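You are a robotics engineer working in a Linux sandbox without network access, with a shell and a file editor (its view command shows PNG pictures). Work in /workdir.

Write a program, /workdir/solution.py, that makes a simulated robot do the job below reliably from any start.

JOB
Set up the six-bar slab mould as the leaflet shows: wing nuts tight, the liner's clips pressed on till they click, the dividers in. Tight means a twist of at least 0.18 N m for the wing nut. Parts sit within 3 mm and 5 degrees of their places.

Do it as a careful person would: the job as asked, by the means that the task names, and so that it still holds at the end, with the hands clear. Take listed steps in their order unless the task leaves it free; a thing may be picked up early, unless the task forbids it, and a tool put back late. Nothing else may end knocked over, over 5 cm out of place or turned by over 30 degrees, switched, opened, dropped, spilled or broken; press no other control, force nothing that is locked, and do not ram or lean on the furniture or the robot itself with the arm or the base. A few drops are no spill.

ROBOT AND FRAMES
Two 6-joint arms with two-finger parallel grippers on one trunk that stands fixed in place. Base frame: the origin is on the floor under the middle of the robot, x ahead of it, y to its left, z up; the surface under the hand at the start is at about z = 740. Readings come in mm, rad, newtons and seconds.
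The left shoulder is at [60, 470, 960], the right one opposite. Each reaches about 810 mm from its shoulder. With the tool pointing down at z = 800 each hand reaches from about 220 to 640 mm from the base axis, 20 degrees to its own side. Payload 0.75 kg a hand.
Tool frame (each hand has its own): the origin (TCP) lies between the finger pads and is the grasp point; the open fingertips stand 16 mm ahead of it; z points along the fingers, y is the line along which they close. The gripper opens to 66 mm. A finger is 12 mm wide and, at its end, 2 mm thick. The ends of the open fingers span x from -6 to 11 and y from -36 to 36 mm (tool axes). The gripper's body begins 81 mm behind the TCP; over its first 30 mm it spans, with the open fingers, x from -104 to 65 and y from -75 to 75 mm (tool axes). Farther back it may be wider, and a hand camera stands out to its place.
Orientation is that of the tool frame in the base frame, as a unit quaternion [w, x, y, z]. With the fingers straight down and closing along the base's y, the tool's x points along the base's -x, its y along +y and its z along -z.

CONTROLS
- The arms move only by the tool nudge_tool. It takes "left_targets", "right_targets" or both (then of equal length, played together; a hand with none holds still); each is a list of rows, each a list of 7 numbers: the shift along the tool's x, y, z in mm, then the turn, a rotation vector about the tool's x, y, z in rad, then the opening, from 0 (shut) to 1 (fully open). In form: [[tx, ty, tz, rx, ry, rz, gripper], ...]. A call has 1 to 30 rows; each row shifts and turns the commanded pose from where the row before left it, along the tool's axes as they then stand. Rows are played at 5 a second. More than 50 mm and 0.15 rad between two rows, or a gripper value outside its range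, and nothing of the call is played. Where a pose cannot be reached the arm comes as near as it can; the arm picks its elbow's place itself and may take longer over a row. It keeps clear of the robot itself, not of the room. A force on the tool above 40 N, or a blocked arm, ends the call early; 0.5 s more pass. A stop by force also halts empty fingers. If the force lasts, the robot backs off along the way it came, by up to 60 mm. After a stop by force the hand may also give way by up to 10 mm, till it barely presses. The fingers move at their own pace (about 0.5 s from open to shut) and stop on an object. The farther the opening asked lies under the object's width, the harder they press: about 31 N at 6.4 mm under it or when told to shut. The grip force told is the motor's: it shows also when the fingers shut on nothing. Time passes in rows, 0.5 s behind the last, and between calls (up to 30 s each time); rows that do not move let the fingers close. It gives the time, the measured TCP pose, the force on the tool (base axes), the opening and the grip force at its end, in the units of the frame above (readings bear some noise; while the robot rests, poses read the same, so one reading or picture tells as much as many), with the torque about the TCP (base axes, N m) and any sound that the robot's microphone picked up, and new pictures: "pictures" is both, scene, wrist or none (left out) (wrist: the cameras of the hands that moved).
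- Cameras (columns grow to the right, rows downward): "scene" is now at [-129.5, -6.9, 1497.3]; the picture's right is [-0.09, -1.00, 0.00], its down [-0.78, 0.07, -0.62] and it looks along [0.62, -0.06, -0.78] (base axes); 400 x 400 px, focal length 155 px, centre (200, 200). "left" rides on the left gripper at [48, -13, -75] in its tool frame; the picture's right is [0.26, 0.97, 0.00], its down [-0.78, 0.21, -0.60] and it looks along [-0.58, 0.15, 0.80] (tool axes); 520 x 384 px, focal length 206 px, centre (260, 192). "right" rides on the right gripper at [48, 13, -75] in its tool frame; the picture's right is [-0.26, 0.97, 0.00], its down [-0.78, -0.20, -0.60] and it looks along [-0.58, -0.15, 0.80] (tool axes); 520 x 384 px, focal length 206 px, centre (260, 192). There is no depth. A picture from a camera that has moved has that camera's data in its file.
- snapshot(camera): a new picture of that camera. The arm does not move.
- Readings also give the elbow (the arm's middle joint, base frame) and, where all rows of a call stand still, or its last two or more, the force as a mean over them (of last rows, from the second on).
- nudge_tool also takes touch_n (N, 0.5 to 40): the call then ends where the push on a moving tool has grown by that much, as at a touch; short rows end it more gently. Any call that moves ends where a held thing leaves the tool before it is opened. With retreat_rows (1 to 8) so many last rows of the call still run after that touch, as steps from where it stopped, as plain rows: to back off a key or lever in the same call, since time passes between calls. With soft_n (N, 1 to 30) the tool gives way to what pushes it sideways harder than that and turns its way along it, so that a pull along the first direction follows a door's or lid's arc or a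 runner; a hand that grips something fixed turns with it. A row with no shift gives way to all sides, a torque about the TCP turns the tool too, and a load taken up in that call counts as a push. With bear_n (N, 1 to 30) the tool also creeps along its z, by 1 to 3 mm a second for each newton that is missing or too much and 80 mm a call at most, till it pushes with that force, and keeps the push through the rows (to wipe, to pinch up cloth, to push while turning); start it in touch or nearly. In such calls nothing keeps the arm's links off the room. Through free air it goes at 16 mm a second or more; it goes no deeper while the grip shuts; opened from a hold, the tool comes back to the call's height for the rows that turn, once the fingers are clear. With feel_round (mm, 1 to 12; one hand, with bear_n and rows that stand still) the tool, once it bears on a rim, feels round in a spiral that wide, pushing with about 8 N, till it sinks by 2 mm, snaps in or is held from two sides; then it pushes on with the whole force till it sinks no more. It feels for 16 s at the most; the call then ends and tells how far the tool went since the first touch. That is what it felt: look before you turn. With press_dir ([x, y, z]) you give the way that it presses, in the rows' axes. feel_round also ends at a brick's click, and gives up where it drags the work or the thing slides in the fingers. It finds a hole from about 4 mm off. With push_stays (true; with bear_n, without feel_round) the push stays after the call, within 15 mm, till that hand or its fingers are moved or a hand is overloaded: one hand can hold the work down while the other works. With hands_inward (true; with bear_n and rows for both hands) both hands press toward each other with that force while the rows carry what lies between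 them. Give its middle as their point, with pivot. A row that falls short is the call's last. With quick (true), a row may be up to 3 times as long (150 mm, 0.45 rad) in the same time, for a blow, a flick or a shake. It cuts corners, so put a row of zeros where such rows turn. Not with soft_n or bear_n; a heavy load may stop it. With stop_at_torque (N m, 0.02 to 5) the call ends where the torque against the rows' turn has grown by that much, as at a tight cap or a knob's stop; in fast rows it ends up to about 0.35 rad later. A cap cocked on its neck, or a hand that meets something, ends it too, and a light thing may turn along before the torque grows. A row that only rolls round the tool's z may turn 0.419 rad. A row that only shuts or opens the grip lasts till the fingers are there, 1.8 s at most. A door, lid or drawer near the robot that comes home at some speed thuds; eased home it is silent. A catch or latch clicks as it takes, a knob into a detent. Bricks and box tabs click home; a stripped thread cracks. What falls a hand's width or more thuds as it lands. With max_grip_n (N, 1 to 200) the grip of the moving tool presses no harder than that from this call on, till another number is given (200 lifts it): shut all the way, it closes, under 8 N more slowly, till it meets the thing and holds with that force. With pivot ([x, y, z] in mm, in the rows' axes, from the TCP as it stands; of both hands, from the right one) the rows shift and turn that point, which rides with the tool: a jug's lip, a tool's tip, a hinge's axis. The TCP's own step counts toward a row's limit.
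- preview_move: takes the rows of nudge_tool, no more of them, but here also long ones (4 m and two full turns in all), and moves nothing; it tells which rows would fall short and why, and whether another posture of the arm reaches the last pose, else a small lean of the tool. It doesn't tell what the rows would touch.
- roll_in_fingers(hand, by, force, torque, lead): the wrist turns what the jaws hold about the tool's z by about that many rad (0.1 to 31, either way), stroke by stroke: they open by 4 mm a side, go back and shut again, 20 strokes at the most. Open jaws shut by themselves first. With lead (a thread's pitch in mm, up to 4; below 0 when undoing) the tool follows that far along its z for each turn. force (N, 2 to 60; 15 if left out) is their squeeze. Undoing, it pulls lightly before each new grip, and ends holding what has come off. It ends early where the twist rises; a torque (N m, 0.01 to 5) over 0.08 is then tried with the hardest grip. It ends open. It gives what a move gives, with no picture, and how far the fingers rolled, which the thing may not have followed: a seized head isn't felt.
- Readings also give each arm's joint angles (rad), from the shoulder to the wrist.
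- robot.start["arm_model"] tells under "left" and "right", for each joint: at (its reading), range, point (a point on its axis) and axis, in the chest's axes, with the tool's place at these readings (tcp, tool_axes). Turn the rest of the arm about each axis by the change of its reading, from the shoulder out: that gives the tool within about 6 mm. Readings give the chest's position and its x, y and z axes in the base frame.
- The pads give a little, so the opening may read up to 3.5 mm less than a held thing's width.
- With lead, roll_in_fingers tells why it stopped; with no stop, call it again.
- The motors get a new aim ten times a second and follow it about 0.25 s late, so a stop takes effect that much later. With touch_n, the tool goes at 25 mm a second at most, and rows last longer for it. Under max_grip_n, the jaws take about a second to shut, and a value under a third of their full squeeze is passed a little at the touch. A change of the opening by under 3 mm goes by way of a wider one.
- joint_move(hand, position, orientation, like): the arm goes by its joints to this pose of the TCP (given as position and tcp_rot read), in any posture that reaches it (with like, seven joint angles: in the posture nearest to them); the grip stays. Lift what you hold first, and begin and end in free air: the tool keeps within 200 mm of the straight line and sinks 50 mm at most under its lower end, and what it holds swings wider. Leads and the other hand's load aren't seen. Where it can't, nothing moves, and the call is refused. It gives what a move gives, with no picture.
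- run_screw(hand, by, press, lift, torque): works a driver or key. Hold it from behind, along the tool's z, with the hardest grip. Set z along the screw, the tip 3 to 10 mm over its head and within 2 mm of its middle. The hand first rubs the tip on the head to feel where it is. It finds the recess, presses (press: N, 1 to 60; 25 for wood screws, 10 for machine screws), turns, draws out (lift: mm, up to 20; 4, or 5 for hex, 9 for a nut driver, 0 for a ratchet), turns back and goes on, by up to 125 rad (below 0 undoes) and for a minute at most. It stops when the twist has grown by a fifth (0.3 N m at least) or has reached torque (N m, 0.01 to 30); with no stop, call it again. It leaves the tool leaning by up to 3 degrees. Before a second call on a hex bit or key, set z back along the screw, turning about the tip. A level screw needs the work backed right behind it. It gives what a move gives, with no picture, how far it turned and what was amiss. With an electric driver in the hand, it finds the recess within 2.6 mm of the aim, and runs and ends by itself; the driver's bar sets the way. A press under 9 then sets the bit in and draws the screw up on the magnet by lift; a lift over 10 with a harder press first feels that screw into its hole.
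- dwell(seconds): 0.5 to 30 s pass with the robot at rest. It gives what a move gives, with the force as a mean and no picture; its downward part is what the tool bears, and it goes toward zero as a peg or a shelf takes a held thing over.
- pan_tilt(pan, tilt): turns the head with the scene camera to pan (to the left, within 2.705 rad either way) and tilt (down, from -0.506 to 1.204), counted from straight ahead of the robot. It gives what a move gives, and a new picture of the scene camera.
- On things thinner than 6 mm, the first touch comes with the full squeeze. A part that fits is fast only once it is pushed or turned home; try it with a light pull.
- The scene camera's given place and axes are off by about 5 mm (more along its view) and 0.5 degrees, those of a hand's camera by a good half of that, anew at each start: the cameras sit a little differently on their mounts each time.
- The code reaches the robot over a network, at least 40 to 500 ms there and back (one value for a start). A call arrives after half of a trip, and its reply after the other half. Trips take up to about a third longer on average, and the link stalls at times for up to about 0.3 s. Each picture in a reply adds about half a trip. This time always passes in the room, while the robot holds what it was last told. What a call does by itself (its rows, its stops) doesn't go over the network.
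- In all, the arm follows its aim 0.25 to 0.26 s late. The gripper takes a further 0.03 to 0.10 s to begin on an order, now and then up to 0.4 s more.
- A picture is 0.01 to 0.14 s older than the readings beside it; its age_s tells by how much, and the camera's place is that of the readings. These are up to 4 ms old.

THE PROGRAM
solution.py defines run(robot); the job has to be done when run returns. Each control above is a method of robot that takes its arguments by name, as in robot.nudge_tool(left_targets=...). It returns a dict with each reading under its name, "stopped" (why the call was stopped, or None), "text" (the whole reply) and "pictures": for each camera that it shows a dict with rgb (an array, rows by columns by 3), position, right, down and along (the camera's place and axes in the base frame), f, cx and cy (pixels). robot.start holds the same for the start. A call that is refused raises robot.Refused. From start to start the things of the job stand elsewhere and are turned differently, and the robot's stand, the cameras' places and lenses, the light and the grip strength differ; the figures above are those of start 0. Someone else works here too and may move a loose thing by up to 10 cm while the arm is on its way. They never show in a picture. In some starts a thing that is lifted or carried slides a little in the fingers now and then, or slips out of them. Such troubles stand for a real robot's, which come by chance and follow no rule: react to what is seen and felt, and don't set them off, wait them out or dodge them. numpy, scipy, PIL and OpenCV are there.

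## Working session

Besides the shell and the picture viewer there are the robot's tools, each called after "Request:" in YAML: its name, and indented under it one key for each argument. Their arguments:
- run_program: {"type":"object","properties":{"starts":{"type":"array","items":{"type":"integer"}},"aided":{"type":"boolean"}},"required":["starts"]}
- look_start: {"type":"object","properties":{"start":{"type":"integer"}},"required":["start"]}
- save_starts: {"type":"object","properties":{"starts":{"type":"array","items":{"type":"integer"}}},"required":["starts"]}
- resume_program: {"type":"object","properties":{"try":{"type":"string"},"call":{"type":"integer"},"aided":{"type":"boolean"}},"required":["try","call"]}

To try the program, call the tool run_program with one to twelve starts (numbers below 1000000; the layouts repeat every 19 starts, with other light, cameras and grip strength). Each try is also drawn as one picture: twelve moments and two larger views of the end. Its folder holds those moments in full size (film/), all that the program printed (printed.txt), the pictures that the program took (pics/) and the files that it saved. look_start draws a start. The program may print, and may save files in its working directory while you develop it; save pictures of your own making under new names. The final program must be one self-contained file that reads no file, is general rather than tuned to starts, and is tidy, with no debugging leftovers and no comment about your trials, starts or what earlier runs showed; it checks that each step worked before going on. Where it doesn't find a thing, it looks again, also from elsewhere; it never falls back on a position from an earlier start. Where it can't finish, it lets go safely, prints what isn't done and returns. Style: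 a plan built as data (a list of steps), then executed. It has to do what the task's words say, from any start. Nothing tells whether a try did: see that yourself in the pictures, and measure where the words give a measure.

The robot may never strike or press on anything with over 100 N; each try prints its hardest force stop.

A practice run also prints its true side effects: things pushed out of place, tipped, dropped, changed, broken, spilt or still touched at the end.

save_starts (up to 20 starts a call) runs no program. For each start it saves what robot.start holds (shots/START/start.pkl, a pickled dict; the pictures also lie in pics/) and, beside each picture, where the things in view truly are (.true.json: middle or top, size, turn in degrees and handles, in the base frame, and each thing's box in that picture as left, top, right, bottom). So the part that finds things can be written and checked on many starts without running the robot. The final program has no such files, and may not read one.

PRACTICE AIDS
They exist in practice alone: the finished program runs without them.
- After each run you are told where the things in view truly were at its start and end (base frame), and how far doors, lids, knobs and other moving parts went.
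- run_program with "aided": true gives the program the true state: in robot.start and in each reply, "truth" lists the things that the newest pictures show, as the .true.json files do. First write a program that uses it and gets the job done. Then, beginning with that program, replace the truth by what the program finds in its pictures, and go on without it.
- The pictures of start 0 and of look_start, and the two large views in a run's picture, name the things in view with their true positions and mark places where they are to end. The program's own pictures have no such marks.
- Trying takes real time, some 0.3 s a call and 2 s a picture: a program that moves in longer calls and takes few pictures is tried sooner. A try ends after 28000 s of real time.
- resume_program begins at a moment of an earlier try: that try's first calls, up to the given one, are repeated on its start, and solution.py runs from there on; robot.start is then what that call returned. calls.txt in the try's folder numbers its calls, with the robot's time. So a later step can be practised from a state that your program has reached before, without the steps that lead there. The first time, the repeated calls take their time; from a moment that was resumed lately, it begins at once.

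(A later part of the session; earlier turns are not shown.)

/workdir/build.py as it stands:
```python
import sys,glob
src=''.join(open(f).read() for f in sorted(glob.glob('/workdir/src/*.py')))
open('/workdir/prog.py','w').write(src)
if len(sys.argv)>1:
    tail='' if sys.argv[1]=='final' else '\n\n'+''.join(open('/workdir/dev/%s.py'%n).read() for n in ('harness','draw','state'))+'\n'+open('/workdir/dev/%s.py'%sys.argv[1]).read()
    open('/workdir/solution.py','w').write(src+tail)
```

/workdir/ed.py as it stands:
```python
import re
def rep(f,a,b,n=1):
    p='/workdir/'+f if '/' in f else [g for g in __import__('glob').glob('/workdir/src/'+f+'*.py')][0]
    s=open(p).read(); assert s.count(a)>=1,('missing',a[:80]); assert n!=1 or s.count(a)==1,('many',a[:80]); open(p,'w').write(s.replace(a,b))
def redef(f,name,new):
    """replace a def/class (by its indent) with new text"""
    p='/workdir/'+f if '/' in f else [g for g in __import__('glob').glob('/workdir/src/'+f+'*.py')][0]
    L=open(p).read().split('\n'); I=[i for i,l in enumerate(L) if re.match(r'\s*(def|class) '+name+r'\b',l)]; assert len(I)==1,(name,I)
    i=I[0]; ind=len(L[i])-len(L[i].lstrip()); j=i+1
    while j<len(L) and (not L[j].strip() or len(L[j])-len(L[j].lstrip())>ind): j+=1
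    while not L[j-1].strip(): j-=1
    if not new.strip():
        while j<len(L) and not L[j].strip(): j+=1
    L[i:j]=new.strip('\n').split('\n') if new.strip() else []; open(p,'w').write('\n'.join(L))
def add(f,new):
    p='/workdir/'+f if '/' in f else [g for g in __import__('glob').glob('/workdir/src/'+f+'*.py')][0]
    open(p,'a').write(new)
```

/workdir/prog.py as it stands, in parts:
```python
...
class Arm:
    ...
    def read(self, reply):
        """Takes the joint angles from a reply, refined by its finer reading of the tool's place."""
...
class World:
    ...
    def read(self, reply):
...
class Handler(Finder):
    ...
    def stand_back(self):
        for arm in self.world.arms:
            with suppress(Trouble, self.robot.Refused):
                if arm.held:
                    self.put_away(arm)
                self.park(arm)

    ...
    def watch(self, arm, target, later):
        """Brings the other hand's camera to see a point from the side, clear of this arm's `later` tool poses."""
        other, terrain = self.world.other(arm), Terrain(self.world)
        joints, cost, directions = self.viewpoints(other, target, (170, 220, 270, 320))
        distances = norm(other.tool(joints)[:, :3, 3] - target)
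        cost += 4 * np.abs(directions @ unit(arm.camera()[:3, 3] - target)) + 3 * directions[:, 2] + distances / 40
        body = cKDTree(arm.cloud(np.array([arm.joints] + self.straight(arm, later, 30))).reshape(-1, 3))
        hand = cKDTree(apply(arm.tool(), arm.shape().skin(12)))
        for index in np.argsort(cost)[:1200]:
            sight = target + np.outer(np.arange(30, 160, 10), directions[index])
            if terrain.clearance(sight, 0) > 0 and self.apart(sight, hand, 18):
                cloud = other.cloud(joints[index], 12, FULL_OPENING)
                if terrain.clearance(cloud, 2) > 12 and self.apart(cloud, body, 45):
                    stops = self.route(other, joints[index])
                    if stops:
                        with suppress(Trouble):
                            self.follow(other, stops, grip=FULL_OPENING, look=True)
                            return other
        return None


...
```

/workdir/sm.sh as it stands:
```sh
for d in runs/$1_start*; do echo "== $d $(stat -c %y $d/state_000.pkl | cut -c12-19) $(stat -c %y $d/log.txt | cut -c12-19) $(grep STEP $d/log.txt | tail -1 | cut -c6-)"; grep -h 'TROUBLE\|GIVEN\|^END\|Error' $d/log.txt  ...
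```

```bash
cd /workdir && cat src/f_moves.py && cat dev/harness.py
```

```text
# ---------------------------------------------------------------- moving the arms and looking

SIGHT = turn(1, -0.3)  # the direction in the tool's axes in which a hand's camera sees past the fingers
REST = np.array([0.1, -0.35, 1.75, 0, 1.35, 0])


def grid(*values):
    return [axis.ravel() for axis in np.meshgrid(*values, indexing='ij')]


def effort(change):
    """The size of a change of joint angles, as mm of travel."""
    return np.maximum(norm(change * LEVER), 250 * norm(change[..., 3:]))


def along(stops, top_speed, least_speed):
    """Joint angles along a polyline, in steps that grow to top_speed and shrink again toward its end."""
    marks = np.r_[0, np.cumsum(effort(np.diff(stops, axis=0)) + 1e-6)]
    places = [0.0]
    while places[-1] < marks[-1]:
        places.append(places[-1] + np.clip(min(30 + places[-1], 0.55 * (marks[-1] - places[-1])), least_speed, top_speed))
    places = np.array(places[1:]) * marks[-1] / places[-1]
    return np.column_stack([np.interp(places, marks, joint) for joint in np.transpose(stops)])


class Mover:
    """Moves the arms clear of things and of each other, and keeps the world up to date."""

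    def __init__(self, robot):
        self.robot, self.world, self.reply = robot, None, robot.start
        self.pictures = [robot.start['pictures']['scene']]  # those taken before the board is known
        self.clicks = 0  # how many clips were heard to snap on, and not to pop off again
        self.clicked = False  # whether the present clip is among them

    def take_in(self, mover, reply):
        """Reads the reply to an arm's move, and notices what has left a hand."""
        self.reply = reply
        self.world.read(reply)
        for sound in re.findall('snap|pop', reply['text'].partition('heard:')[2].partition('\n')[0]):
            self.clicked = sound == 'snap'
            self.clicks += 1 if self.clicked else -1
        if reply['stopped']:
            mover.aim = None
        for arm in self.world.arms:
            part = arm.held
            if part and arm.opening < 0.6:
                self.world.lose(part)
                raise Trouble('the %s slipped out of the fingers' % part.kind.name)
            if part and arm.grasp and arm.opening < 0.85 * arm.hold - 2:
                arm.grasp = None
                raise Trouble('the %s turned in the fingers' % part.kind.name)

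    def sync(self, arm, joints):
        """Goes to joint angles by an absolute move, after which the commanded pose is known."""
        aim = arm.command(joints, arm.joints)
        pose = arm.shoulder @ arm.links(aim)[6]
        reply = self.robot.joint_move(hand=arm.name, position=pose[:3, 3].tolist(), like=np.insert(aim, 2, 0).tolist(),
                                      orientation=np.roll(Rotation.from_matrix(pose[:3, :3]).as_quat(), 1).tolist())
        arm.aim, arm.drift = aim, np.zeros(6)
        self.take_in(arm, reply)
        if reply['stopped']:
            raise Trouble('the %s arm was stopped: %s' % (arm.name, reply['stopped']))

    def rows(self, arm, aim, grip):
        """Rows of nudge_tool that take the commanded pose to new joint angles."""
        count = 1
        while True:
            poses = arm.links(np.linspace(arm.aim, aim, count + 1))[6]
            steps = np.array([to_vector(step) for step in inverse(poses[:-1]) @ poses[1:]])
            if norm(steps[:, :3]).max() < 145 and norm(steps[:, 3:]).max() < 0.44:
                arm.aim = aim
                return [step.tolist() + [grip / FULL_OPENING] for step in steps]
            count += 1

    def play(self, arm, path, grip=None, push=0.0, look=False, rest=0, **options):
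        """Runs through joint angles, a row for each; `grip` is the opening and `push` a downward force,
        each one number for all rows or one for each. With `look` it ends in free air and returns the view."""
        if arm.aim is None:
            with suppress(self.robot.Refused):
                arm.aim = arm.joints  # near enough, if that move is refused
                self.sync(arm, arm.joints)
        rows, before = [], arm.joints
        for joints, opening, force in zip(path, np.broadcast_to(arm.grip if grip is None else grip, len(path)),
                                          np.broadcast_to(push, len(path))):
            arm.grip = float(np.clip(opening, 0, FULL_OPENING))
            rows += self.rows(arm, arm.aim if joints is None else arm.command(joints, before, force), arm.grip)
            before = before if joints is None else joints
        rows += [[0.0] * 6 + [arm.grip / FULL_OPENING]] * max(rest, int(look))
        if (norm(np.array(rows)[:, :6].reshape(-1, 2, 3)) > (49, 0.148)).any():
            options['quick'] = True
        for first in range(0, len(rows), 30):
            pictures = dict(pictures='wrist') if look and first + 30 >= len(rows) else {}
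            reply = self.robot.nudge_tool(**{arm.name + '_targets': rows[first:first + 30]}, **pictures, **options)
            self.take_in(arm, reply)
            if reply['stopped']:
                raise Trouble('the %s arm was stopped: %s' % (arm.name, reply['stopped']))
            if 'out of reach' in reply['text']:
                arm.aim = None
                raise Trouble('the %s arm cannot reach a pose' % arm.name)
        if look:
            arm.trim(before)
            if not self.world.surveyed:
                self.pictures.append(reply['pictures'][arm.name])
            return self.world.absorb(arm, reply['pictures'][arm.name])
        return None

    def look(self, arm):
        return self.world.absorb(arm, self.robot.snapshot(camera=arm.name)['pictures'][arm.name])

    def straight(self, arm, poses, step=20.0, joints=None):
        """Joint angles along straight lines through tool poses, from where the arm is or from `joints`."""
        joints = arm.joints if joints is None else joints
        start, path = arm.tool(joints), []
        for pose in poses:
            change = to_vector(inverse(start) @ pose)
            count = int(max(norm(change[:3]) / step, norm(change[3:]) / 0.12)) + 1
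            for k in range(1, count + 1):
                before, joints = joints, arm.solve(start @ from_vector(change * k / count), joints)[0]
                if np.abs(joints - before).max() > 1:
                    raise Trouble('the %s wrist cannot follow a straight line' % arm.name)
                path.append(np.clip(joints, JOINT_RANGE[:, 0] - 0.05, JOINT_RANGE[:, 1] + 0.05))
            start = pose
        return path

    def apart(self, cloud, tree, margin):
        """Whether each cloud of points stays a margin away from the points of a tree."""
        return np.isinf(tree.query(cloud, distance_upper_bound=margin)[0]).all(-1)

    def route(self, arm, goal, avoid_other=True, detours=0):
        """The stops of a free path to joint angles: direct, with the arm raised from the shoulder on the way,
        or by one of so many random detours."""
        terrain, other = Terrain(self.world), self.world.other(arm)
        tree, up = cKDTree(other.cloud(other.joints)), -np.eye(6)[1]
        lifts = sorted(product((0, 0.1, 0.22, 0.4, 0.6), repeat=2), key=sum)
        ways = [[arm.joints + first * up] * (first > 0) + [goal + last * up] * (last > 0) for first, last in lifts]
        ways += [list(np.clip([arm.joints + aside, goal + 0.3 * up], *JOINT_RANGE.T))
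                 for aside in RANDOM.uniform(-0.4, 0.4, (detours, 6)) * (1, 1, 1, 0, 0, 0)]
        for (margin, gap), way in product(((2, 40), (1, 18)), ways):
            stops = [arm.joints] + way + [goal]
            clouds = arm.cloud(along(stops, 14, 14), 8)
            ends = np.minimum(np.arange(len(clouds)), np.arange(len(clouds))[::-1]) < 2
            if (terrain.clearance(clouds, np.where(ends, 0, margin)[:, None]) > 0).all() and (
                    not avoid_other or self.apart(clouds[~ends, ::3], tree, gap).all()
                    and self.apart(clouds[ends, ::3], tree, 10).all()):
                return stops
        return None

    def unhand(self, arm):
        """Opens fingers that are shut on something that they are not meant to carry."""
        if not arm.held and arm.opening > arm.grip + 1.5:
            self.play(arm, [None], grip=arm.opening + 12, rest=1)

    def rise(self, arm):
        """Lifts a hand, with what it holds, till it is clear of the things below."""
        self.unhand(arm)
        for _ in range(5):
            if Terrain(self.world).clearance(arm.cloud(arm.joints, 8), 2) < 10:
                self.play(arm, self.straight(arm, [shift(z=25) @ arm.tool()], 8))

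    def follow(self, arm, stops, grip=None, look=False):
        """Goes along a route. Rows cannot steer through a straight wrist, so that stretch goes by the joints."""
        self.unhand(arm)
        path = along(stops, 50 if arm.held else 80, 18)
        straight = np.flatnonzero(np.abs(path[:, 4]) < 0.25)
        if len(straight) or abs(arm.joints[4]) < 0.25:
            first, last = (straight[0], straight[-1]) if len(straight) else (0, -1)
            if first > 1:
                self.play(arm, path[:first])
            last = min(last + 1, len(path) - 1)
            for index in range(last, first - 1, -4)[::-1]:
                self.sync(arm, path[index])
            path = path[min(last + 1, len(path) - 1):]
        view = self.play(arm, path, grip, look=look)
        if np.abs(arm.joints - stops[-1]).max() > 0.1:
            arm.aim = None
            raise Trouble('the %s arm did not get where it was sent' % arm.name)
        return view

    def park(self, arm):
        if effort(arm.joints - REST) < 30:
            return
        stops = self.route(arm, REST)
        if stops is None:
            self.rise(arm)
            stops = self.route(arm, REST, detours=40)
        if stops is None:
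            raise Trouble('the %s arm finds no way back' % arm.name)
        self.follow(arm, stops)

    def travel(self, arm, goal, **options):
        """Goes to joint angles by a free route; the other arm makes way if it must."""
        stops = self.route(arm, goal)
        if stops is None:
            if not self.route(arm, goal, avoid_other=False):
                self.rise(arm)
            if not self.route(arm, goal) and self.route(arm, goal, avoid_other=False):
                self.park(self.world.other(arm))
            stops = self.route(arm, goal, detours=40)
        if stops is None:
            raise Trouble('the %s arm finds no free way' % arm.name)
        return self.follow(arm, stops, **options)

    def viewpoints(self, arm, target, distances):
        """Postures in which the camera faces a point, with their cost and the direction from the point to it."""
        azimuth, slant, roll, distance = grid(np.arange(0, 360, 30) * DEGREE, np.array([8, 25, 40, 55, 68]) * DEGREE,
                                              np.arange(0, 360, 30) * DEGREE, distances)
        rays = frame(None, target) @ turn(2, azimuth) @ turn(1, np.pi + slant) @ turn(2, roll)
        rays[:, :3, 3] -= rays[:, :3, 2] * distance[:, None]
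        joints, cost = arm.solve(rays @ inverse(frame(SIGHT[:3, :3], arm.mount[:3, 3])))
        cost = cost + norm((joints - arm.joints) * LEVER) / 300 + 1.5 * (joints[:, 4] < 0.25)
        within = np.isfinite(cost)
        return joints[within], cost[within], -rays[within, :3, 2]

    def survey(self, arm, spots, distances=(230, 280)):
        """Pictures of spots on the table from above, each in a new posture of the wrist."""
        views, postures = [], []
        for spot in spots:
            joints, cost, directions = self.viewpoints(arm, (*spot, 0), distances)
            cost += 10 * (1 - directions[:, 2])
            for posture in postures:
                cost += 1.5 * np.exp(-norm(joints[:, 3:] - posture[3:]) ** 2)
            postures.append(self.first_free(arm, joints, cost))
            views.append(self.travel(arm, postures[-1], grip=FULL_OPENING, look=True))
        return views

    def first_free(self, arm, joints, cost):
        terrain = Terrain(self.world)
        for index in np.argsort(cost)[:300]:
            if terrain.clearance(arm.cloud(joints[index], 8, FULL_OPENING), 2) > 8:
                return joints[index]
        raise Trouble('the %s hand finds no place to look from' % arm.name)
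import pickle, time, os, sys, traceback
np.set_printoptions(precision=2, suppress=True, linewidth=220)
LOG = open("log.txt", "a", buffering=1)
import builtins
def say(*a): builtins.print(*a, file=LOG)
class Rec:
    """dev wrapper: counts calls, keeps replies"""
    def __init__(s, robot, calls=0, keep=False):
        s._r = robot; s.start = robot.start; s.Refused = robot.Refused; s.calls = calls; s.keep = keep; s.log = []; s.last = robot.start
        s.truth = robot.start.get('truth'); s.lastname = None; s.info = {}; s.pics = 0; s.time = robot.start.get('time', 0)
    def __getattr__(s, name):
        f = getattr(s._r, name)
        def call(**kw):
            r = f(**kw); s.calls += 1; s.lastname = name; s.time = r.get('time', s.time); s.pics += len(r.get('pictures') or {})
            if 'left_position' in r: s.last = r; s.moved = s.calls
            if r.get('truth'): s.truth = r['truth']
            if s.keep: s.log.append((name, kw, r))
            L = [l for l in r.get('text', '').split('\n') if l.strip() and not l.startswith(('time:', 'left_', 'right_', 'chest', 'head pan', 'left joints allow', 'right joints allow', 'truth', 'picture', 'stops so far'))]
            if L and name != 'snapshot': say('   !!', s.calls, name, ' | '.join(L)[:400])
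            return r
        return call
```

```bash
cd /workdir && python3 - <<'E'
from ed import *
rep('i_', "with suppress(Trouble):\n                            self.follow", "with suppress(Trouble, self.robot.Refused):\n                            self.follow")
E
echo "{None:{'cap':3300,'give':3}}" > skip.txt && python3 build.py full && python3 -c "import ast;ast.parse(open('solution.py').read())" && python3 -m pyflakes prog.py 2>/dev/null | grep -v "undefined name 'note'\|ROBOT\|truth_of" | head; cp -r src src_054
```

```text
(no output)
```

Request:
run_program:
  starts: [152,153,156,159,167,169]
  aided: true

```text
start 152: the program ran to its end; ended at 2079 s after 887 calls; force stops 0; side effects: none; picture: runs/054_start152/film.png
truly, at the start (base frame, mm): long wall middle [482.0, 115.0, 780.0], turned 0.0 degrees; end wall middle [552.0, 230.0, 780.0], turned 0.0 degrees; long wall middle [603.0, 361.0, 771.0], turned 172.0 degrees; end wall middle [552.0, 290.0, 780.0], turned 0.0 degrees; small liner middle [584.0, -451.0, 780.0], turned -159.0 degrees; long divider middle [447.0, -380.0, 780.0], turned -90.0 degrees; short divider middle [402.0, -380.0, 780.0], turned -90.0 degrees; short divider middle [357.0, -380.0, 780.0], turned -90.0 degrees; wing nut middle [295.0, 356.0, 749.0], turned 29.0 degrees; wing nut middle [692.0, 262.0, 749.0], turned -133.0 degrees; wing nut middle [399.0, 381.0, 749.0], turned -94.0 degrees; wing nut middle [292.0, 166.0, 749.0], turned -96.0 degrees; liner clip middle [335.0, 257.0, 763.0], turned -168.0 degrees; liner clip middle [312.0, 72.0, 759.0], turned 20.0 degrees; liner clip middle [339.0, -275.0, 759.0], turned 85.0 degrees; liner clip middle [346.0, -212.0, 763.0], turned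 142.0 degrees
truly, at the end (base frame, mm): long wall middle [596.0, -83.0, 794.0], turned 90.0 degrees; end wall middle [523.0, 20.0, 794.0], turned -1.0 degrees; long wall middle [448.0, -80.0, 794.0], turned -90.0 degrees; end wall middle [521.0, -183.0, 794.0], turned 179.0 degrees; small liner middle [522.0, -82.0, 794.0], turned -90.0 degrees; long divider middle [523.0, -82.0, 795.0], turned 90.0 degrees; short divider middle [523.0, -52.0, 795.0], turned -1.0 degrees; short divider middle [523.0, -111.0, 795.0], turned -1.0 degrees; wing nut middle [598.0, 46.0, 835.0], turned 119.0 degrees; wing nut middle [595.0, -210.0, 835.0], turned 174.0 degrees; wing nut middle [447.0, -209.0, 835.0], turned 8.0 degrees; wing nut middle [450.0, 47.0, 835.0], turned 48.0 degrees; liner clip middle [451.0, -19.0, 824.0], turned 89.0 degrees; liner clip middle [594.0, -21.0, 824.0], turned -91.0 degrees; liner clip middle [450.0, -143.0, 824.0], turned -91.0 degrees; liner clip middle [593.0, -145.0, 824.0], turned -90.0 degrees
The mould is set up. t=2078 troubles=0

start 153: the program ran to its end; ended at 2115 s after 946 calls; force stops 0; side effects: none; picture: runs/054_start153/film.png
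truly, at the start (base frame, mm): long wall middle [532.0, 165.0, 780.0], turned 0.0 degrees; end wall middle [602.0, 280.0, 780.0], turned 0.0 degrees; long wall middle [625.0, 209.0, 780.0], turned -1.0 degrees; end wall middle [602.0, 340.0, 780.0], turned 0.0 degrees; small liner middle [671.0, -388.0, 780.0], turned 113.0 degrees; long divider middle [497.0, -330.0, 780.0], turned -90.0 degrees; short divider middle [452.0, -330.0, 780.0], turned -90.0 degrees; short divider middle [407.0, -330.0, 780.0], turned -90.0 degrees; wing nut middle [344.0, 127.0, 749.0], turned 58.0 degrees; wing nut middle [345.0, 64.0, 749.0], turned 151.0 degrees; wing nut middle [441.0, 439.0, 749.0], turned 131.0 degrees; liner clip middle [364.0, 302.0, 759.0], turned -127.0 degrees; liner clip middle [387.0, 17.0, 759.0], turned -77.0 degrees; liner clip middle [379.0, -175.0, 759.0], turned -51.0 degrees; slab mould board middle [532.0, -30.0, 755.0], turned -90.0 degrees; mould base middle [572.0, -30.0, 791.0], turned -90.0 degrees
truly, at the end (base frame, mm): long wall middle [647.0, -30.0, 794.0], turned -90.0 degrees; end wall middle [574.0, 72.0, 794.0], turned 0.0 degrees; long wall middle [499.0, -30.0, 794.0], turned -90.0 degrees; end wall middle [572.0, -132.0, 794.0], turned 180.0 degrees; small liner middle [573.0, -29.0, 794.0], turned 90.0 degrees; long divider middle [574.0, -28.0, 795.0], turned -90.0 degrees; short divider middle [574.0, -57.0, 795.0], turned 0.0 degrees; short divider middle [573.0, 1.0, 796.0], turned 1.0 degrees; wing nut middle [498.0, -158.0, 835.0], turned -44.0 degrees; wing nut middle [499.0, 98.0, 835.0], turned -69.0 degrees; wing nut middle [646.0, -159.0, 835.0], turned 176.0 degrees; liner clip middle [645.0, 33.0, 824.0],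 turned 88.0 degrees; liner clip middle [502.0, -90.0, 824.0], turned -89.0 degrees; liner clip middle [645.0, -91.0, 824.0], turned -91.0 degrees; liner clip middle [502.0, 34.0, 824.0], turned -90.0 degrees
The mould is set up. t=2114 troubles=0

start 156: the program ran to its end; ended at 1333 s after 501 calls; force stops 0; side effects: none; picture: runs/054_start156/film.png
truly, at the start (base frame, mm): long wall middle [432.0, 165.0, 780.0], turned 0.0 degrees; end wall middle [502.0, 280.0, 780.0], turned 0.0 degrees; long wall middle [374.0, 241.0, 780.0], turned 3.0 degrees; end wall middle [502.0, 340.0, 780.0], turned 0.0 degrees; small liner middle [576.0, -370.0, 780.0], turned -175.0 degrees; long divider middle [397.0, -330.0, 780.0], turned -90.0 degrees; short divider middle [352.0, -330.0, 780.0], turned -90.0 degrees; short divider middle [307.0, -330.0, 780.0], turned -90.0 degrees; wing nut middle [485.0, 494.0, 749.0], turned 100.0 degrees; wing nut middle [363.0, 388.0, 758.0], turned 31.0 degrees; liner clip middle [314.0, -128.0, 763.0], turned 177.0 degrees; liner clip middle [267.0, -11.0, 759.0], turned 165.0 degrees; liner clip middle [262.0, 80.0, 754.0], turned -1.0 degrees; liner clip middle [261.0, -297.0, 754.0], turned -5.0 degrees; slab mould board middle [432.0, -30.0, 755.0], turned -90.0 degrees; mould base middle [472.0, -30.0, 791.0], turned -90.0 degrees
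truly, at the end (base frame, mm): long wall middle [399.0, -29.0, 794.0], turned -90.0 degrees; end wall middle [473.0, 72.0, 794.0], turned -180.0 degrees; long wall middle [547.0, -29.0, 794.0], turned 90.0 degrees; end wall middle [472.0, -130.0, 794.0], turned 0.0 degrees; small liner middle [576.0, -370.0, 780.0], turned -175.0 degrees; long divider middle [397.0, -330.0, 780.0], turned -90.0 degrees; short divider middle [352.0, -330.0, 780.0], turned -90.0 degrees; short divider middle [307.0, -330.0, 780.0], turned -90.0 degrees; wing nut middle [449.0, 96.0, 770.0], turned 72.0 degrees; wing nut middle [399.0, -157.0, 835.0], turned 95.0 degrees; liner clip middle [314.0, -128.0, 763.0], turned 177.0 degrees; liner clip middle [267.0, -11.0, 759.0], turned 165.0 degrees; liner clip middle [262.0, 80.0, 754.0], turned -1.0 degrees; liner clip middle [261.0, -297.0, 754.0], turned -5.0 degrees; slab mould board middle [432.0, -30.0, 755.0], turned -90.0 degrees; mould base middle [473.0, -29.0, 791.0], turned -90.0 degrees
gave up start the far right wing nut
cut t=1333

start 159: the program ran to its end; ended at 2106 s after 930 calls; force stops 0; side effects: none; picture: runs/054_start159/film.png
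truly, at the start (base frame, mm): long wall middle [532.0, 215.0, 780.0], turned 0.0 degrees; end wall middle [602.0, 330.0, 780.0], turned 0.0 degrees; long wall middle [532.0, 270.0, 780.0], turned 0.0 degrees; end wall middle [602.0, 390.0, 780.0], turned 0.0 degrees; small liner middle [677.0, -330.0, 780.0], turned -134.0 degrees; long divider middle [497.0, -280.0, 780.0], turned -90.0 degrees; short divider middle [452.0, -280.0, 780.0], turned -90.0 degrees; short divider middle [407.0, -280.0, 780.0], turned -90.0 degrees; wing nut middle [356.0, 376.0, 749.0], turned 91.0 degrees; wing nut middle [544.0, 424.0, 758.0], turned 147.0 degrees; wing nut middle [586.0, 525.0, 749.0], turned -141.0 degrees; wing nut middle [644.0, 430.0, 758.0], turned -169.0 degrees; liner clip middle [354.0, 109.0, 754.0], turned 10.0 degrees; liner clip middle [366.0, -118.0, 759.0], turned -90.0 degrees; liner clip middle [355.0, -232.0, 754.0], turned 7.0 degrees; liner clip middle [438.0, 140.0, 763.0], turned -3.0 degrees
truly, at the end (base frame, mm): long wall middle [646.0, 23.0, 794.0], turned -89.0 degrees; end wall middle [572.0, 124.0, 794.0], turned 1.0 degrees; long wall middle [499.0, 22.0, 794.0], turned -90.0 degrees; end wall middle [574.0, -79.0, 794.0], turned 0.0 degrees; small liner middle [572.0, 22.0, 794.0], turned -89.0 degrees; long divider middle [572.0, 23.0, 795.0], turned -90.0 degrees; short divider middle [572.0, -7.0, 795.0], turned -179.0 degrees; short divider middle [572.0, 53.0, 795.0], turned -179.0 degrees; wing nut middle [645.0, 150.0, 835.0], turned -58.0 degrees; wing nut middle [648.0, -106.0, 835.0], turned 5.0 degrees; wing nut middle [500.0, -107.0, 835.0], turned 1.0 degrees; liner clip middle [644.0, -39.0, 824.0], turned -87.0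 degrees; liner clip middle [500.0, 83.0, 824.0], turned -90.0 degrees; liner clip middle [501.0, -41.0, 824.0], turned 91.0 degrees; liner clip middle [643.0, 85.0, 824.0], turned 91.0 degrees
The mould is set up. t=2106 troubles=0

start 167: the program ran to its end; ended at 1588 s after 722 calls; force stops 0; side effects: none; picture: runs/054_start167/film.png
truly, at the start (base frame, mm): long wall middle [432.0, 265.0, 780.0], turned 0.0 degrees; end wall middle [502.0, 380.0, 780.0], turned 0.0 degrees; long wall middle [432.0, 320.0, 780.0], turned 0.0 degrees; end wall middle [502.0, 440.0, 780.0], turned 0.0 degrees; small liner middle [525.0, -317.0, 780.0], turned 147.0 degrees; long divider middle [397.0, -230.0, 780.0], turned -90.0 degrees; short divider middle [352.0, -230.0, 780.0], turned -90.0 degrees; short divider middle [307.0, -230.0, 780.0], turned -90.0 degrees; wing nut middle [267.0, 173.0, 749.0], turned 143.0 degrees; wing nut middle [575.0, 519.0, 749.0], turned 54.0 degrees; wing nut middle [326.0, 185.0, 758.0], turned 115.0 degrees; liner clip middle [380.0, 460.0, 763.0], turned -104.0 degrees; liner clip middle [554.0, -136.0, 763.0], turned 142.0 degrees; liner clip middle [317.0, 35.0, 763.0], turned 90.0 degrees; liner clip middle [496.0, -150.0, 763.0], turned -21.0 degrees; slab mould board middle [432.0, 70.0, 755.0], turned -90.0 degrees
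truly, at the end (base frame, mm): long wall middle [547.0, 68.0, 794.0], turned 90.0 degrees; end wall middle [473.0, 171.0, 794.0], turned 180.0 degrees; long wall middle [399.0, 69.0, 794.0], turned -90.0 degrees; end wall middle [472.0, -32.0, 794.0], turned 180.0 degrees; small liner middle [472.0, 70.0, 794.0], turned 90.0 degrees; long divider middle [472.0, 69.0, 795.0], turned 90.0 degrees; short divider middle [473.0, 38.0, 795.0], turned 0.0 degrees; short divider middle [473.0, 99.0, 796.0], turned 0.0 degrees; wing nut middle [547.0, -59.0, 835.0], turned -171.0 degrees; wing nut middle [547.0, 197.0, 835.0], turned 8.0 degrees; wing nut middle [399.0, 197.0, 835.0], turned 139.0 degrees; liner clip middle [544.0, 8.0, 824.0], turned -91.0 degrees; liner clip middle [401.0, 132.0, 824.0], turned -90.0 degrees; liner clip middle [544.0, 132.0, 824.0], turned 90.0 degrees; liner clip middle [401.0, 8.0, 824.0], turned -89.0 degrees
The mould is set up. t=1588 troubles=0

start 169: the program ran to its end; ended at 2026 s after 969 calls; force stops 0; side effects: none; picture: runs/054_start169/film.png
truly, at the start (base frame, mm): long wall middle [482.0, 115.0, 780.0], turned 0.0 degrees; end wall middle [552.0, 230.0, 780.0], turned 0.0 degrees; long wall middle [482.0, 170.0, 780.0], turned 0.0 degrees; end wall middle [552.0, 290.0, 780.0], turned 0.0 degrees; small liner middle [548.0, -409.0, 780.0], turned 80.0 degrees; long divider middle [447.0, -380.0, 780.0], turned -90.0 degrees; short divider middle [402.0, -380.0, 780.0], turned -90.0 degrees; short divider middle [357.0, -380.0, 780.0], turned -90.0 degrees; wing nut middle [390.0, 288.0, 758.0], turned 146.0 degrees; wing nut middle [634.0, 356.0, 749.0], turned -19.0 degrees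; wing nut middle [333.0, 237.0, 758.0], turned -102.0 degrees; wing nut middle [395.0, 392.0, 749.0], turned 3.0 degrees; liner clip middle [333.0, -33.0, 759.0], turned 114.0 degrees; liner clip middle [301.0, 68.0, 754.0], turned 21.0 degrees; liner clip middle [305.0, -248.0, 754.0], turned -64.0 degrees; liner clip middle [310.0, -332.0, 754.0], turned -36.0 degrees
truly, at the end (base frame, mm): long wall middle [448.0, -81.0, 794.0], turned -90.0 degrees; end wall middle [524.0, 20.0, 794.0], turned 0.0 degrees; long wall middle [597.0, -82.0, 794.0], turned 90.0 degrees; end wall middle [522.0, -184.0, 794.0], turned 0.0 degrees; small liner middle [522.0, -82.0, 794.0], turned 90.0 degrees; long divider middle [522.0, -83.0, 795.0], turned 90.0 degrees; short divider middle [523.0, -52.0, 795.0], turned 0.0 degrees; short divider middle [521.0, -112.0, 796.0], turned 0.0 degrees; wing nut middle [448.0, -208.0, 835.0], turned -4.0 degrees; wing nut middle [596.0, -210.0, 835.0], turned 168.0 degrees; wing nut middle [450.0, 48.0, 835.0], turned 100.0 degrees; wing nut middle [598.0, 46.0, 835.0], turned -67.0 degrees; liner clip middle [593.0, -144.0, 824.0], turned -91.0 degrees; liner clip middle [594.0, -20.0, 824.0], turned -91.0 degrees; liner clip middle [450.0, -143.0, 824.0], turned 89.0 degrees; liner clip middle [451.0, -19.0, 824.0], turned 89.0 degrees
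The mould is set up. t=2026 troubles=0
```

```bash
cd /workdir && sh sm.sh 054; grep -n "STEP\|TROUBLE\|GIVEN" runs/054_start156/log.txt | cut -c1-200
```

```text
== runs/054_start152 15:40:58 16:20:31 check the mould [883 2064s cpu 249 mem 410]
      1 END The mould is set up.
== runs/054_start153 15:41:21 16:21:46 check the mould [941 2098s cpu 253 mem 409]
      1 END The mould is set up.
== runs/054_start156 15:40:58 16:05:22 start the far right wing nut [501 1333s cpu 180 mem 413]
      1 tighten the near left wing nut: the wing nut does not show on its stud
      3 start the far right wing nut: no wing nut can be brought to its place
      1 GIVEN UP start the far right wing nut
== runs/054_start159 15:40:56 16:21:24 check the mould [922 2079s cpu 262 mem 415]
      1 END The mould is set up.
== runs/054_start167 15:40:58 16:13:00 check the mould [717 1570s cpu 230 mem 413]
      1 END The mould is set up.
== runs/054_start169 15:41:22 16:20:30 check the mould [944 1975s cpu 254 mem 417]
      1 END The mould is set up.
1:STEP find the parts [0 0s cpu 1 mem 110]
19:STEP put on the far long wall [28 76s cpu 31 mem 413]
30:STEP put on the near long wall [64 173s cpu 46 mem 413]
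39:STEP put in the right end wall [90 220s cpu 57 mem 413]
49:STEP put in the left end wall [124 296s cpu 76 mem 413]
58:STEP start the near left wing nut [145 333s cpu 81 mem 413]
67:STEP tighten the near left wing nut [168 388s cpu 92 mem 413]
79:TROUBLE tighten the near left wing nut: the wing nut does not show on its stud
81:STEP start the near left wing nut [185 434s cpu 116 mem 413]
87:STEP tighten the near left wing nut [201 491s cpu 123 mem 413]
136:STEP start the near right wing nut [250 638s cpu 130 mem 413]
142:STEP tighten the near right wing nut [268 683s cpu 138 mem 413]
192:STEP start the far left wing nut [318 835s cpu 147 mem 413]
198:STEP tighten the far left wing nut [334 873s cpu 152 mem 413]
298:STEP start the far right wing nut [434 1111s cpu 163 mem 413]
300:TROUBLE start the far right wing nut: no wing nut can be brought to its place
301:STEP start the far right wing nut [457 1190s cpu 170 mem 413]
302:TROUBLE start the far right wing nut: no wing nut can be brought to its place
303:STEP start the far right wing nut [479 1262s cpu 175 mem 413]
304:TROUBLE start the far right wing nut: no wing nut can be brought to its place
305:STEP start the far right wing nut [501 1333s cpu 180 mem 413]
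306:GIVEN UP start the far right wing nut
```

View /workdir/runs/054_start156/film.png

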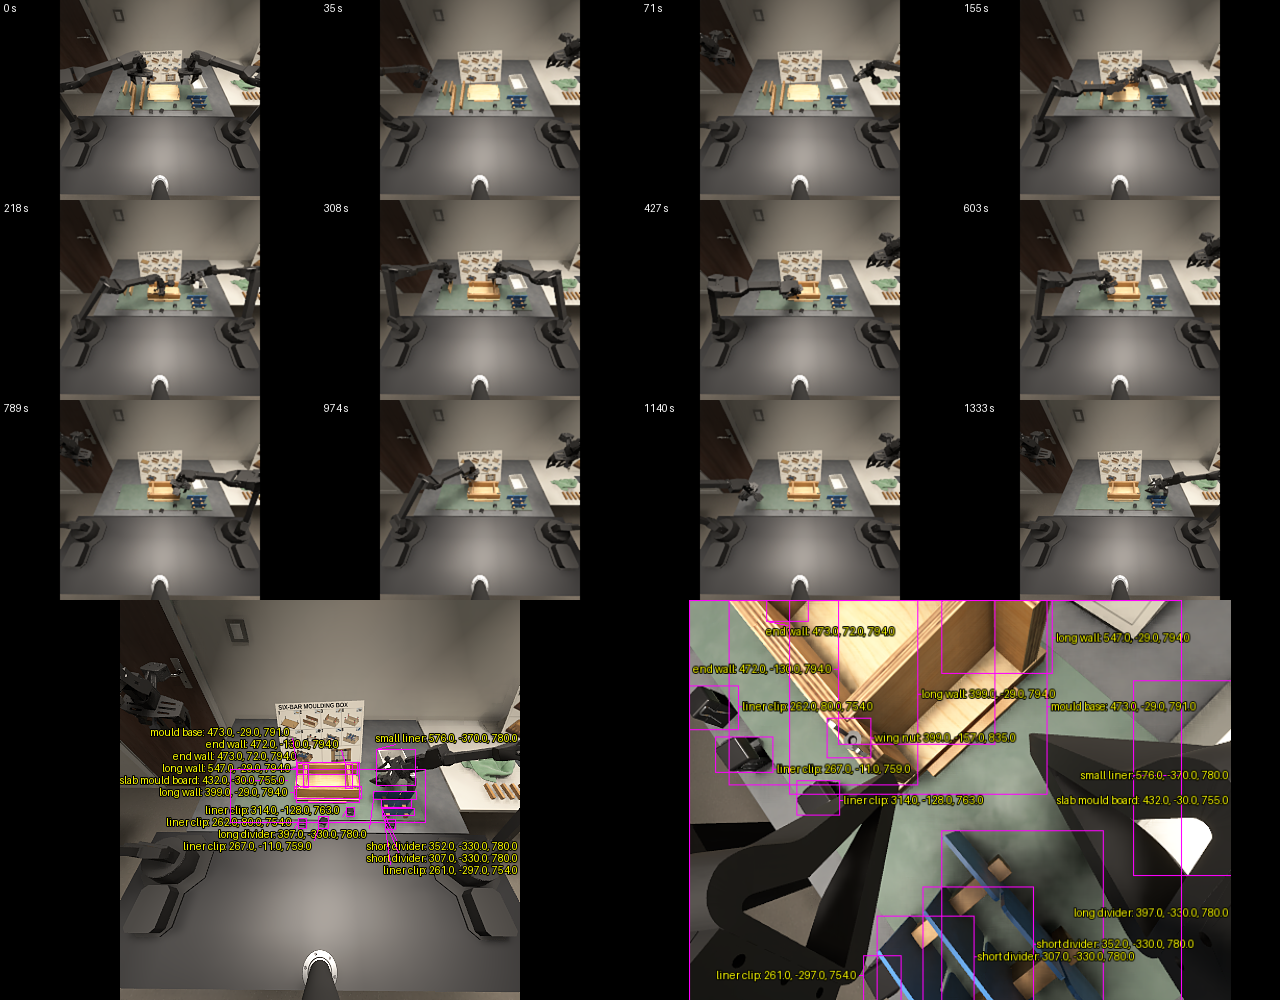

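```bash
cd /workdir && sed -n 58,86p runs/054_start156/log.txt | cut -c1-330; sed -n 298,305p runs/054_start156/log.txt | cut -c1-250; ls runs/054_start156/pics | sed -n 1,400p | awk -F_ '$1>=160 && $1<=190' | grep -v json | tr '\n' ' '
```

```text
STEP start the near left wing nut [145 333s cpu 81 mem 413]
  [147 344s] inspect (86.28423472797131, array([ 53., 524.,   0.]), np.float64(100.0), np.float64(1.0)) (array([ 53., 524.,   0.]), 100.0, 0)
  [151 356s] took wing nut [ 3. -2.] left w 12.6 11.7 True lean 2.5 [ 0. 0.2 -0.6]
  [152 358s] approach left early 0.0 lean 0.8 cost 0.0
  [155 366s] align [-0.7 0.6 -0.3] [0.8 0.7 0.4] 0
  [158 371s] pull 4.4 95.4 [ 0.8 0.4 14.8]
  [159 374s] watcher 2
  [161 376s] align [0.8 0.5 1.1] [0.9 0.6 1.2] 0
  [164 383s] pull 2.5 96.4 [ 0. 0. 13.9]
STEP tighten the near left wing nut [168 388s cpu 92 mem 413]
  [170 395s] nut 53.0 131 [-0.7 -0.6 1.1] -80.4 (array([ 16., 123.,  24.]), 59.0, 68)
  [170 395s] signs 0
  [171 398s] stroke left 6.0 12.6 True 0.0 lean 0.3 315 [-0.3 1. 0.6] (array([ 15., 123.,  24.]), 59.0, 67)
  [172 400s] turn 2 [-0.07, -0.05, 0.04] [-3.2, 1.9, -0.4] 49.9 [0. 0. 0.]
  [174 402s] nut 50.3 124 [-0. -0. 5.3] -80.2 (array([ 15., 123.,  24.]), 59.0, 66)
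  [174 402s] signs 0
  [175 406s] stroke left 6.0 12.6 True 0.0 lean 0.3 315 [0.4 0.3 0.5] (array([ 15., 123.,  24.]), 59.0, 66)
  [176 408s] turn 2 [0.0, 0.07, 0.02] [1.2, -2.3, -0.6] 49.5 [0. 0. 0.]
  [178 411s] nut 56.3 139 [-1. 0.4 1.3] 78.3 (array([ 15., 123.,  24.]), 59.0, 66)
  [180 418s] nut 40.8 233 [ 1.1 -1. 2.8] 30.6 (array([ 15., 123.,  24.]), 59.0, 66)
  [182 424s] nut 42.0 496 [ 0.4 0.8 -1.6] -90.8 (array([ 15., 123.,  24.]), 59.0, 66)
TROUBLE tighten the near left wing nut: the wing nut does not show on its stud
  [185 434s] found wing nut 68.5 [ 10.1 121.4 19.8] 108.2
STEP start the near left wing nut [185 434s cpu 116 mem 413]
  [187 460s] inspect (85.39968791290487, array([ 96., 423.,   9.]), np.float64(-5.0), np.float64(0.0)) (array([ 96., 423.,   9.]), -5.0, 0)
  [191 473s] took wing nut [ 1. -1.] left w 12.6 11.7 True lean 1.0 [ 0.3 0.5 -0.8]
  [192 474s] approach left early 0.0 lean 0.5 cost 0.0
  [194 480s] align [-0.3 0.3 -0.4] [0.4 0.3 0.5] 0
  [197 486s] pull 0.8 92.2 [-0.7 0.1 8. ]
STEP start the far right wing nut [434 1111s cpu 163 mem 413]
  [436 1119s] inspect (82.50287114327365, array([ 16., 126.,  20.]), np.float64(71.0), np.float64(90.0)) (array([ 17., 126.,  21.]), 72.0, 90)
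TROUBLE start the far right wing nut: no wing nut can be brought to its place
STEP start the far right wing nut [457 1190s cpu 170 mem 413]
TROUBLE start the far right wing nut: no wing nut can be brought to its place
STEP start the far right wing nut [479 1262s cpu 175 mem 413]
TROUBLE start the far right wing nut: no wing nut can be brought to its place
STEP start the far right wing nut [501 1333s cpu 180 mem 413]
161_left.png 162_right.png 163_left.png 164_right.png 166_left.png 167_right.png 170_left.png 171_right.png 176_left.png 177_right.png 178_left.png 179_left.png 181_left.png 182_left.png 185_left.png 186_left.png 188_left.png 189_left.png 
```

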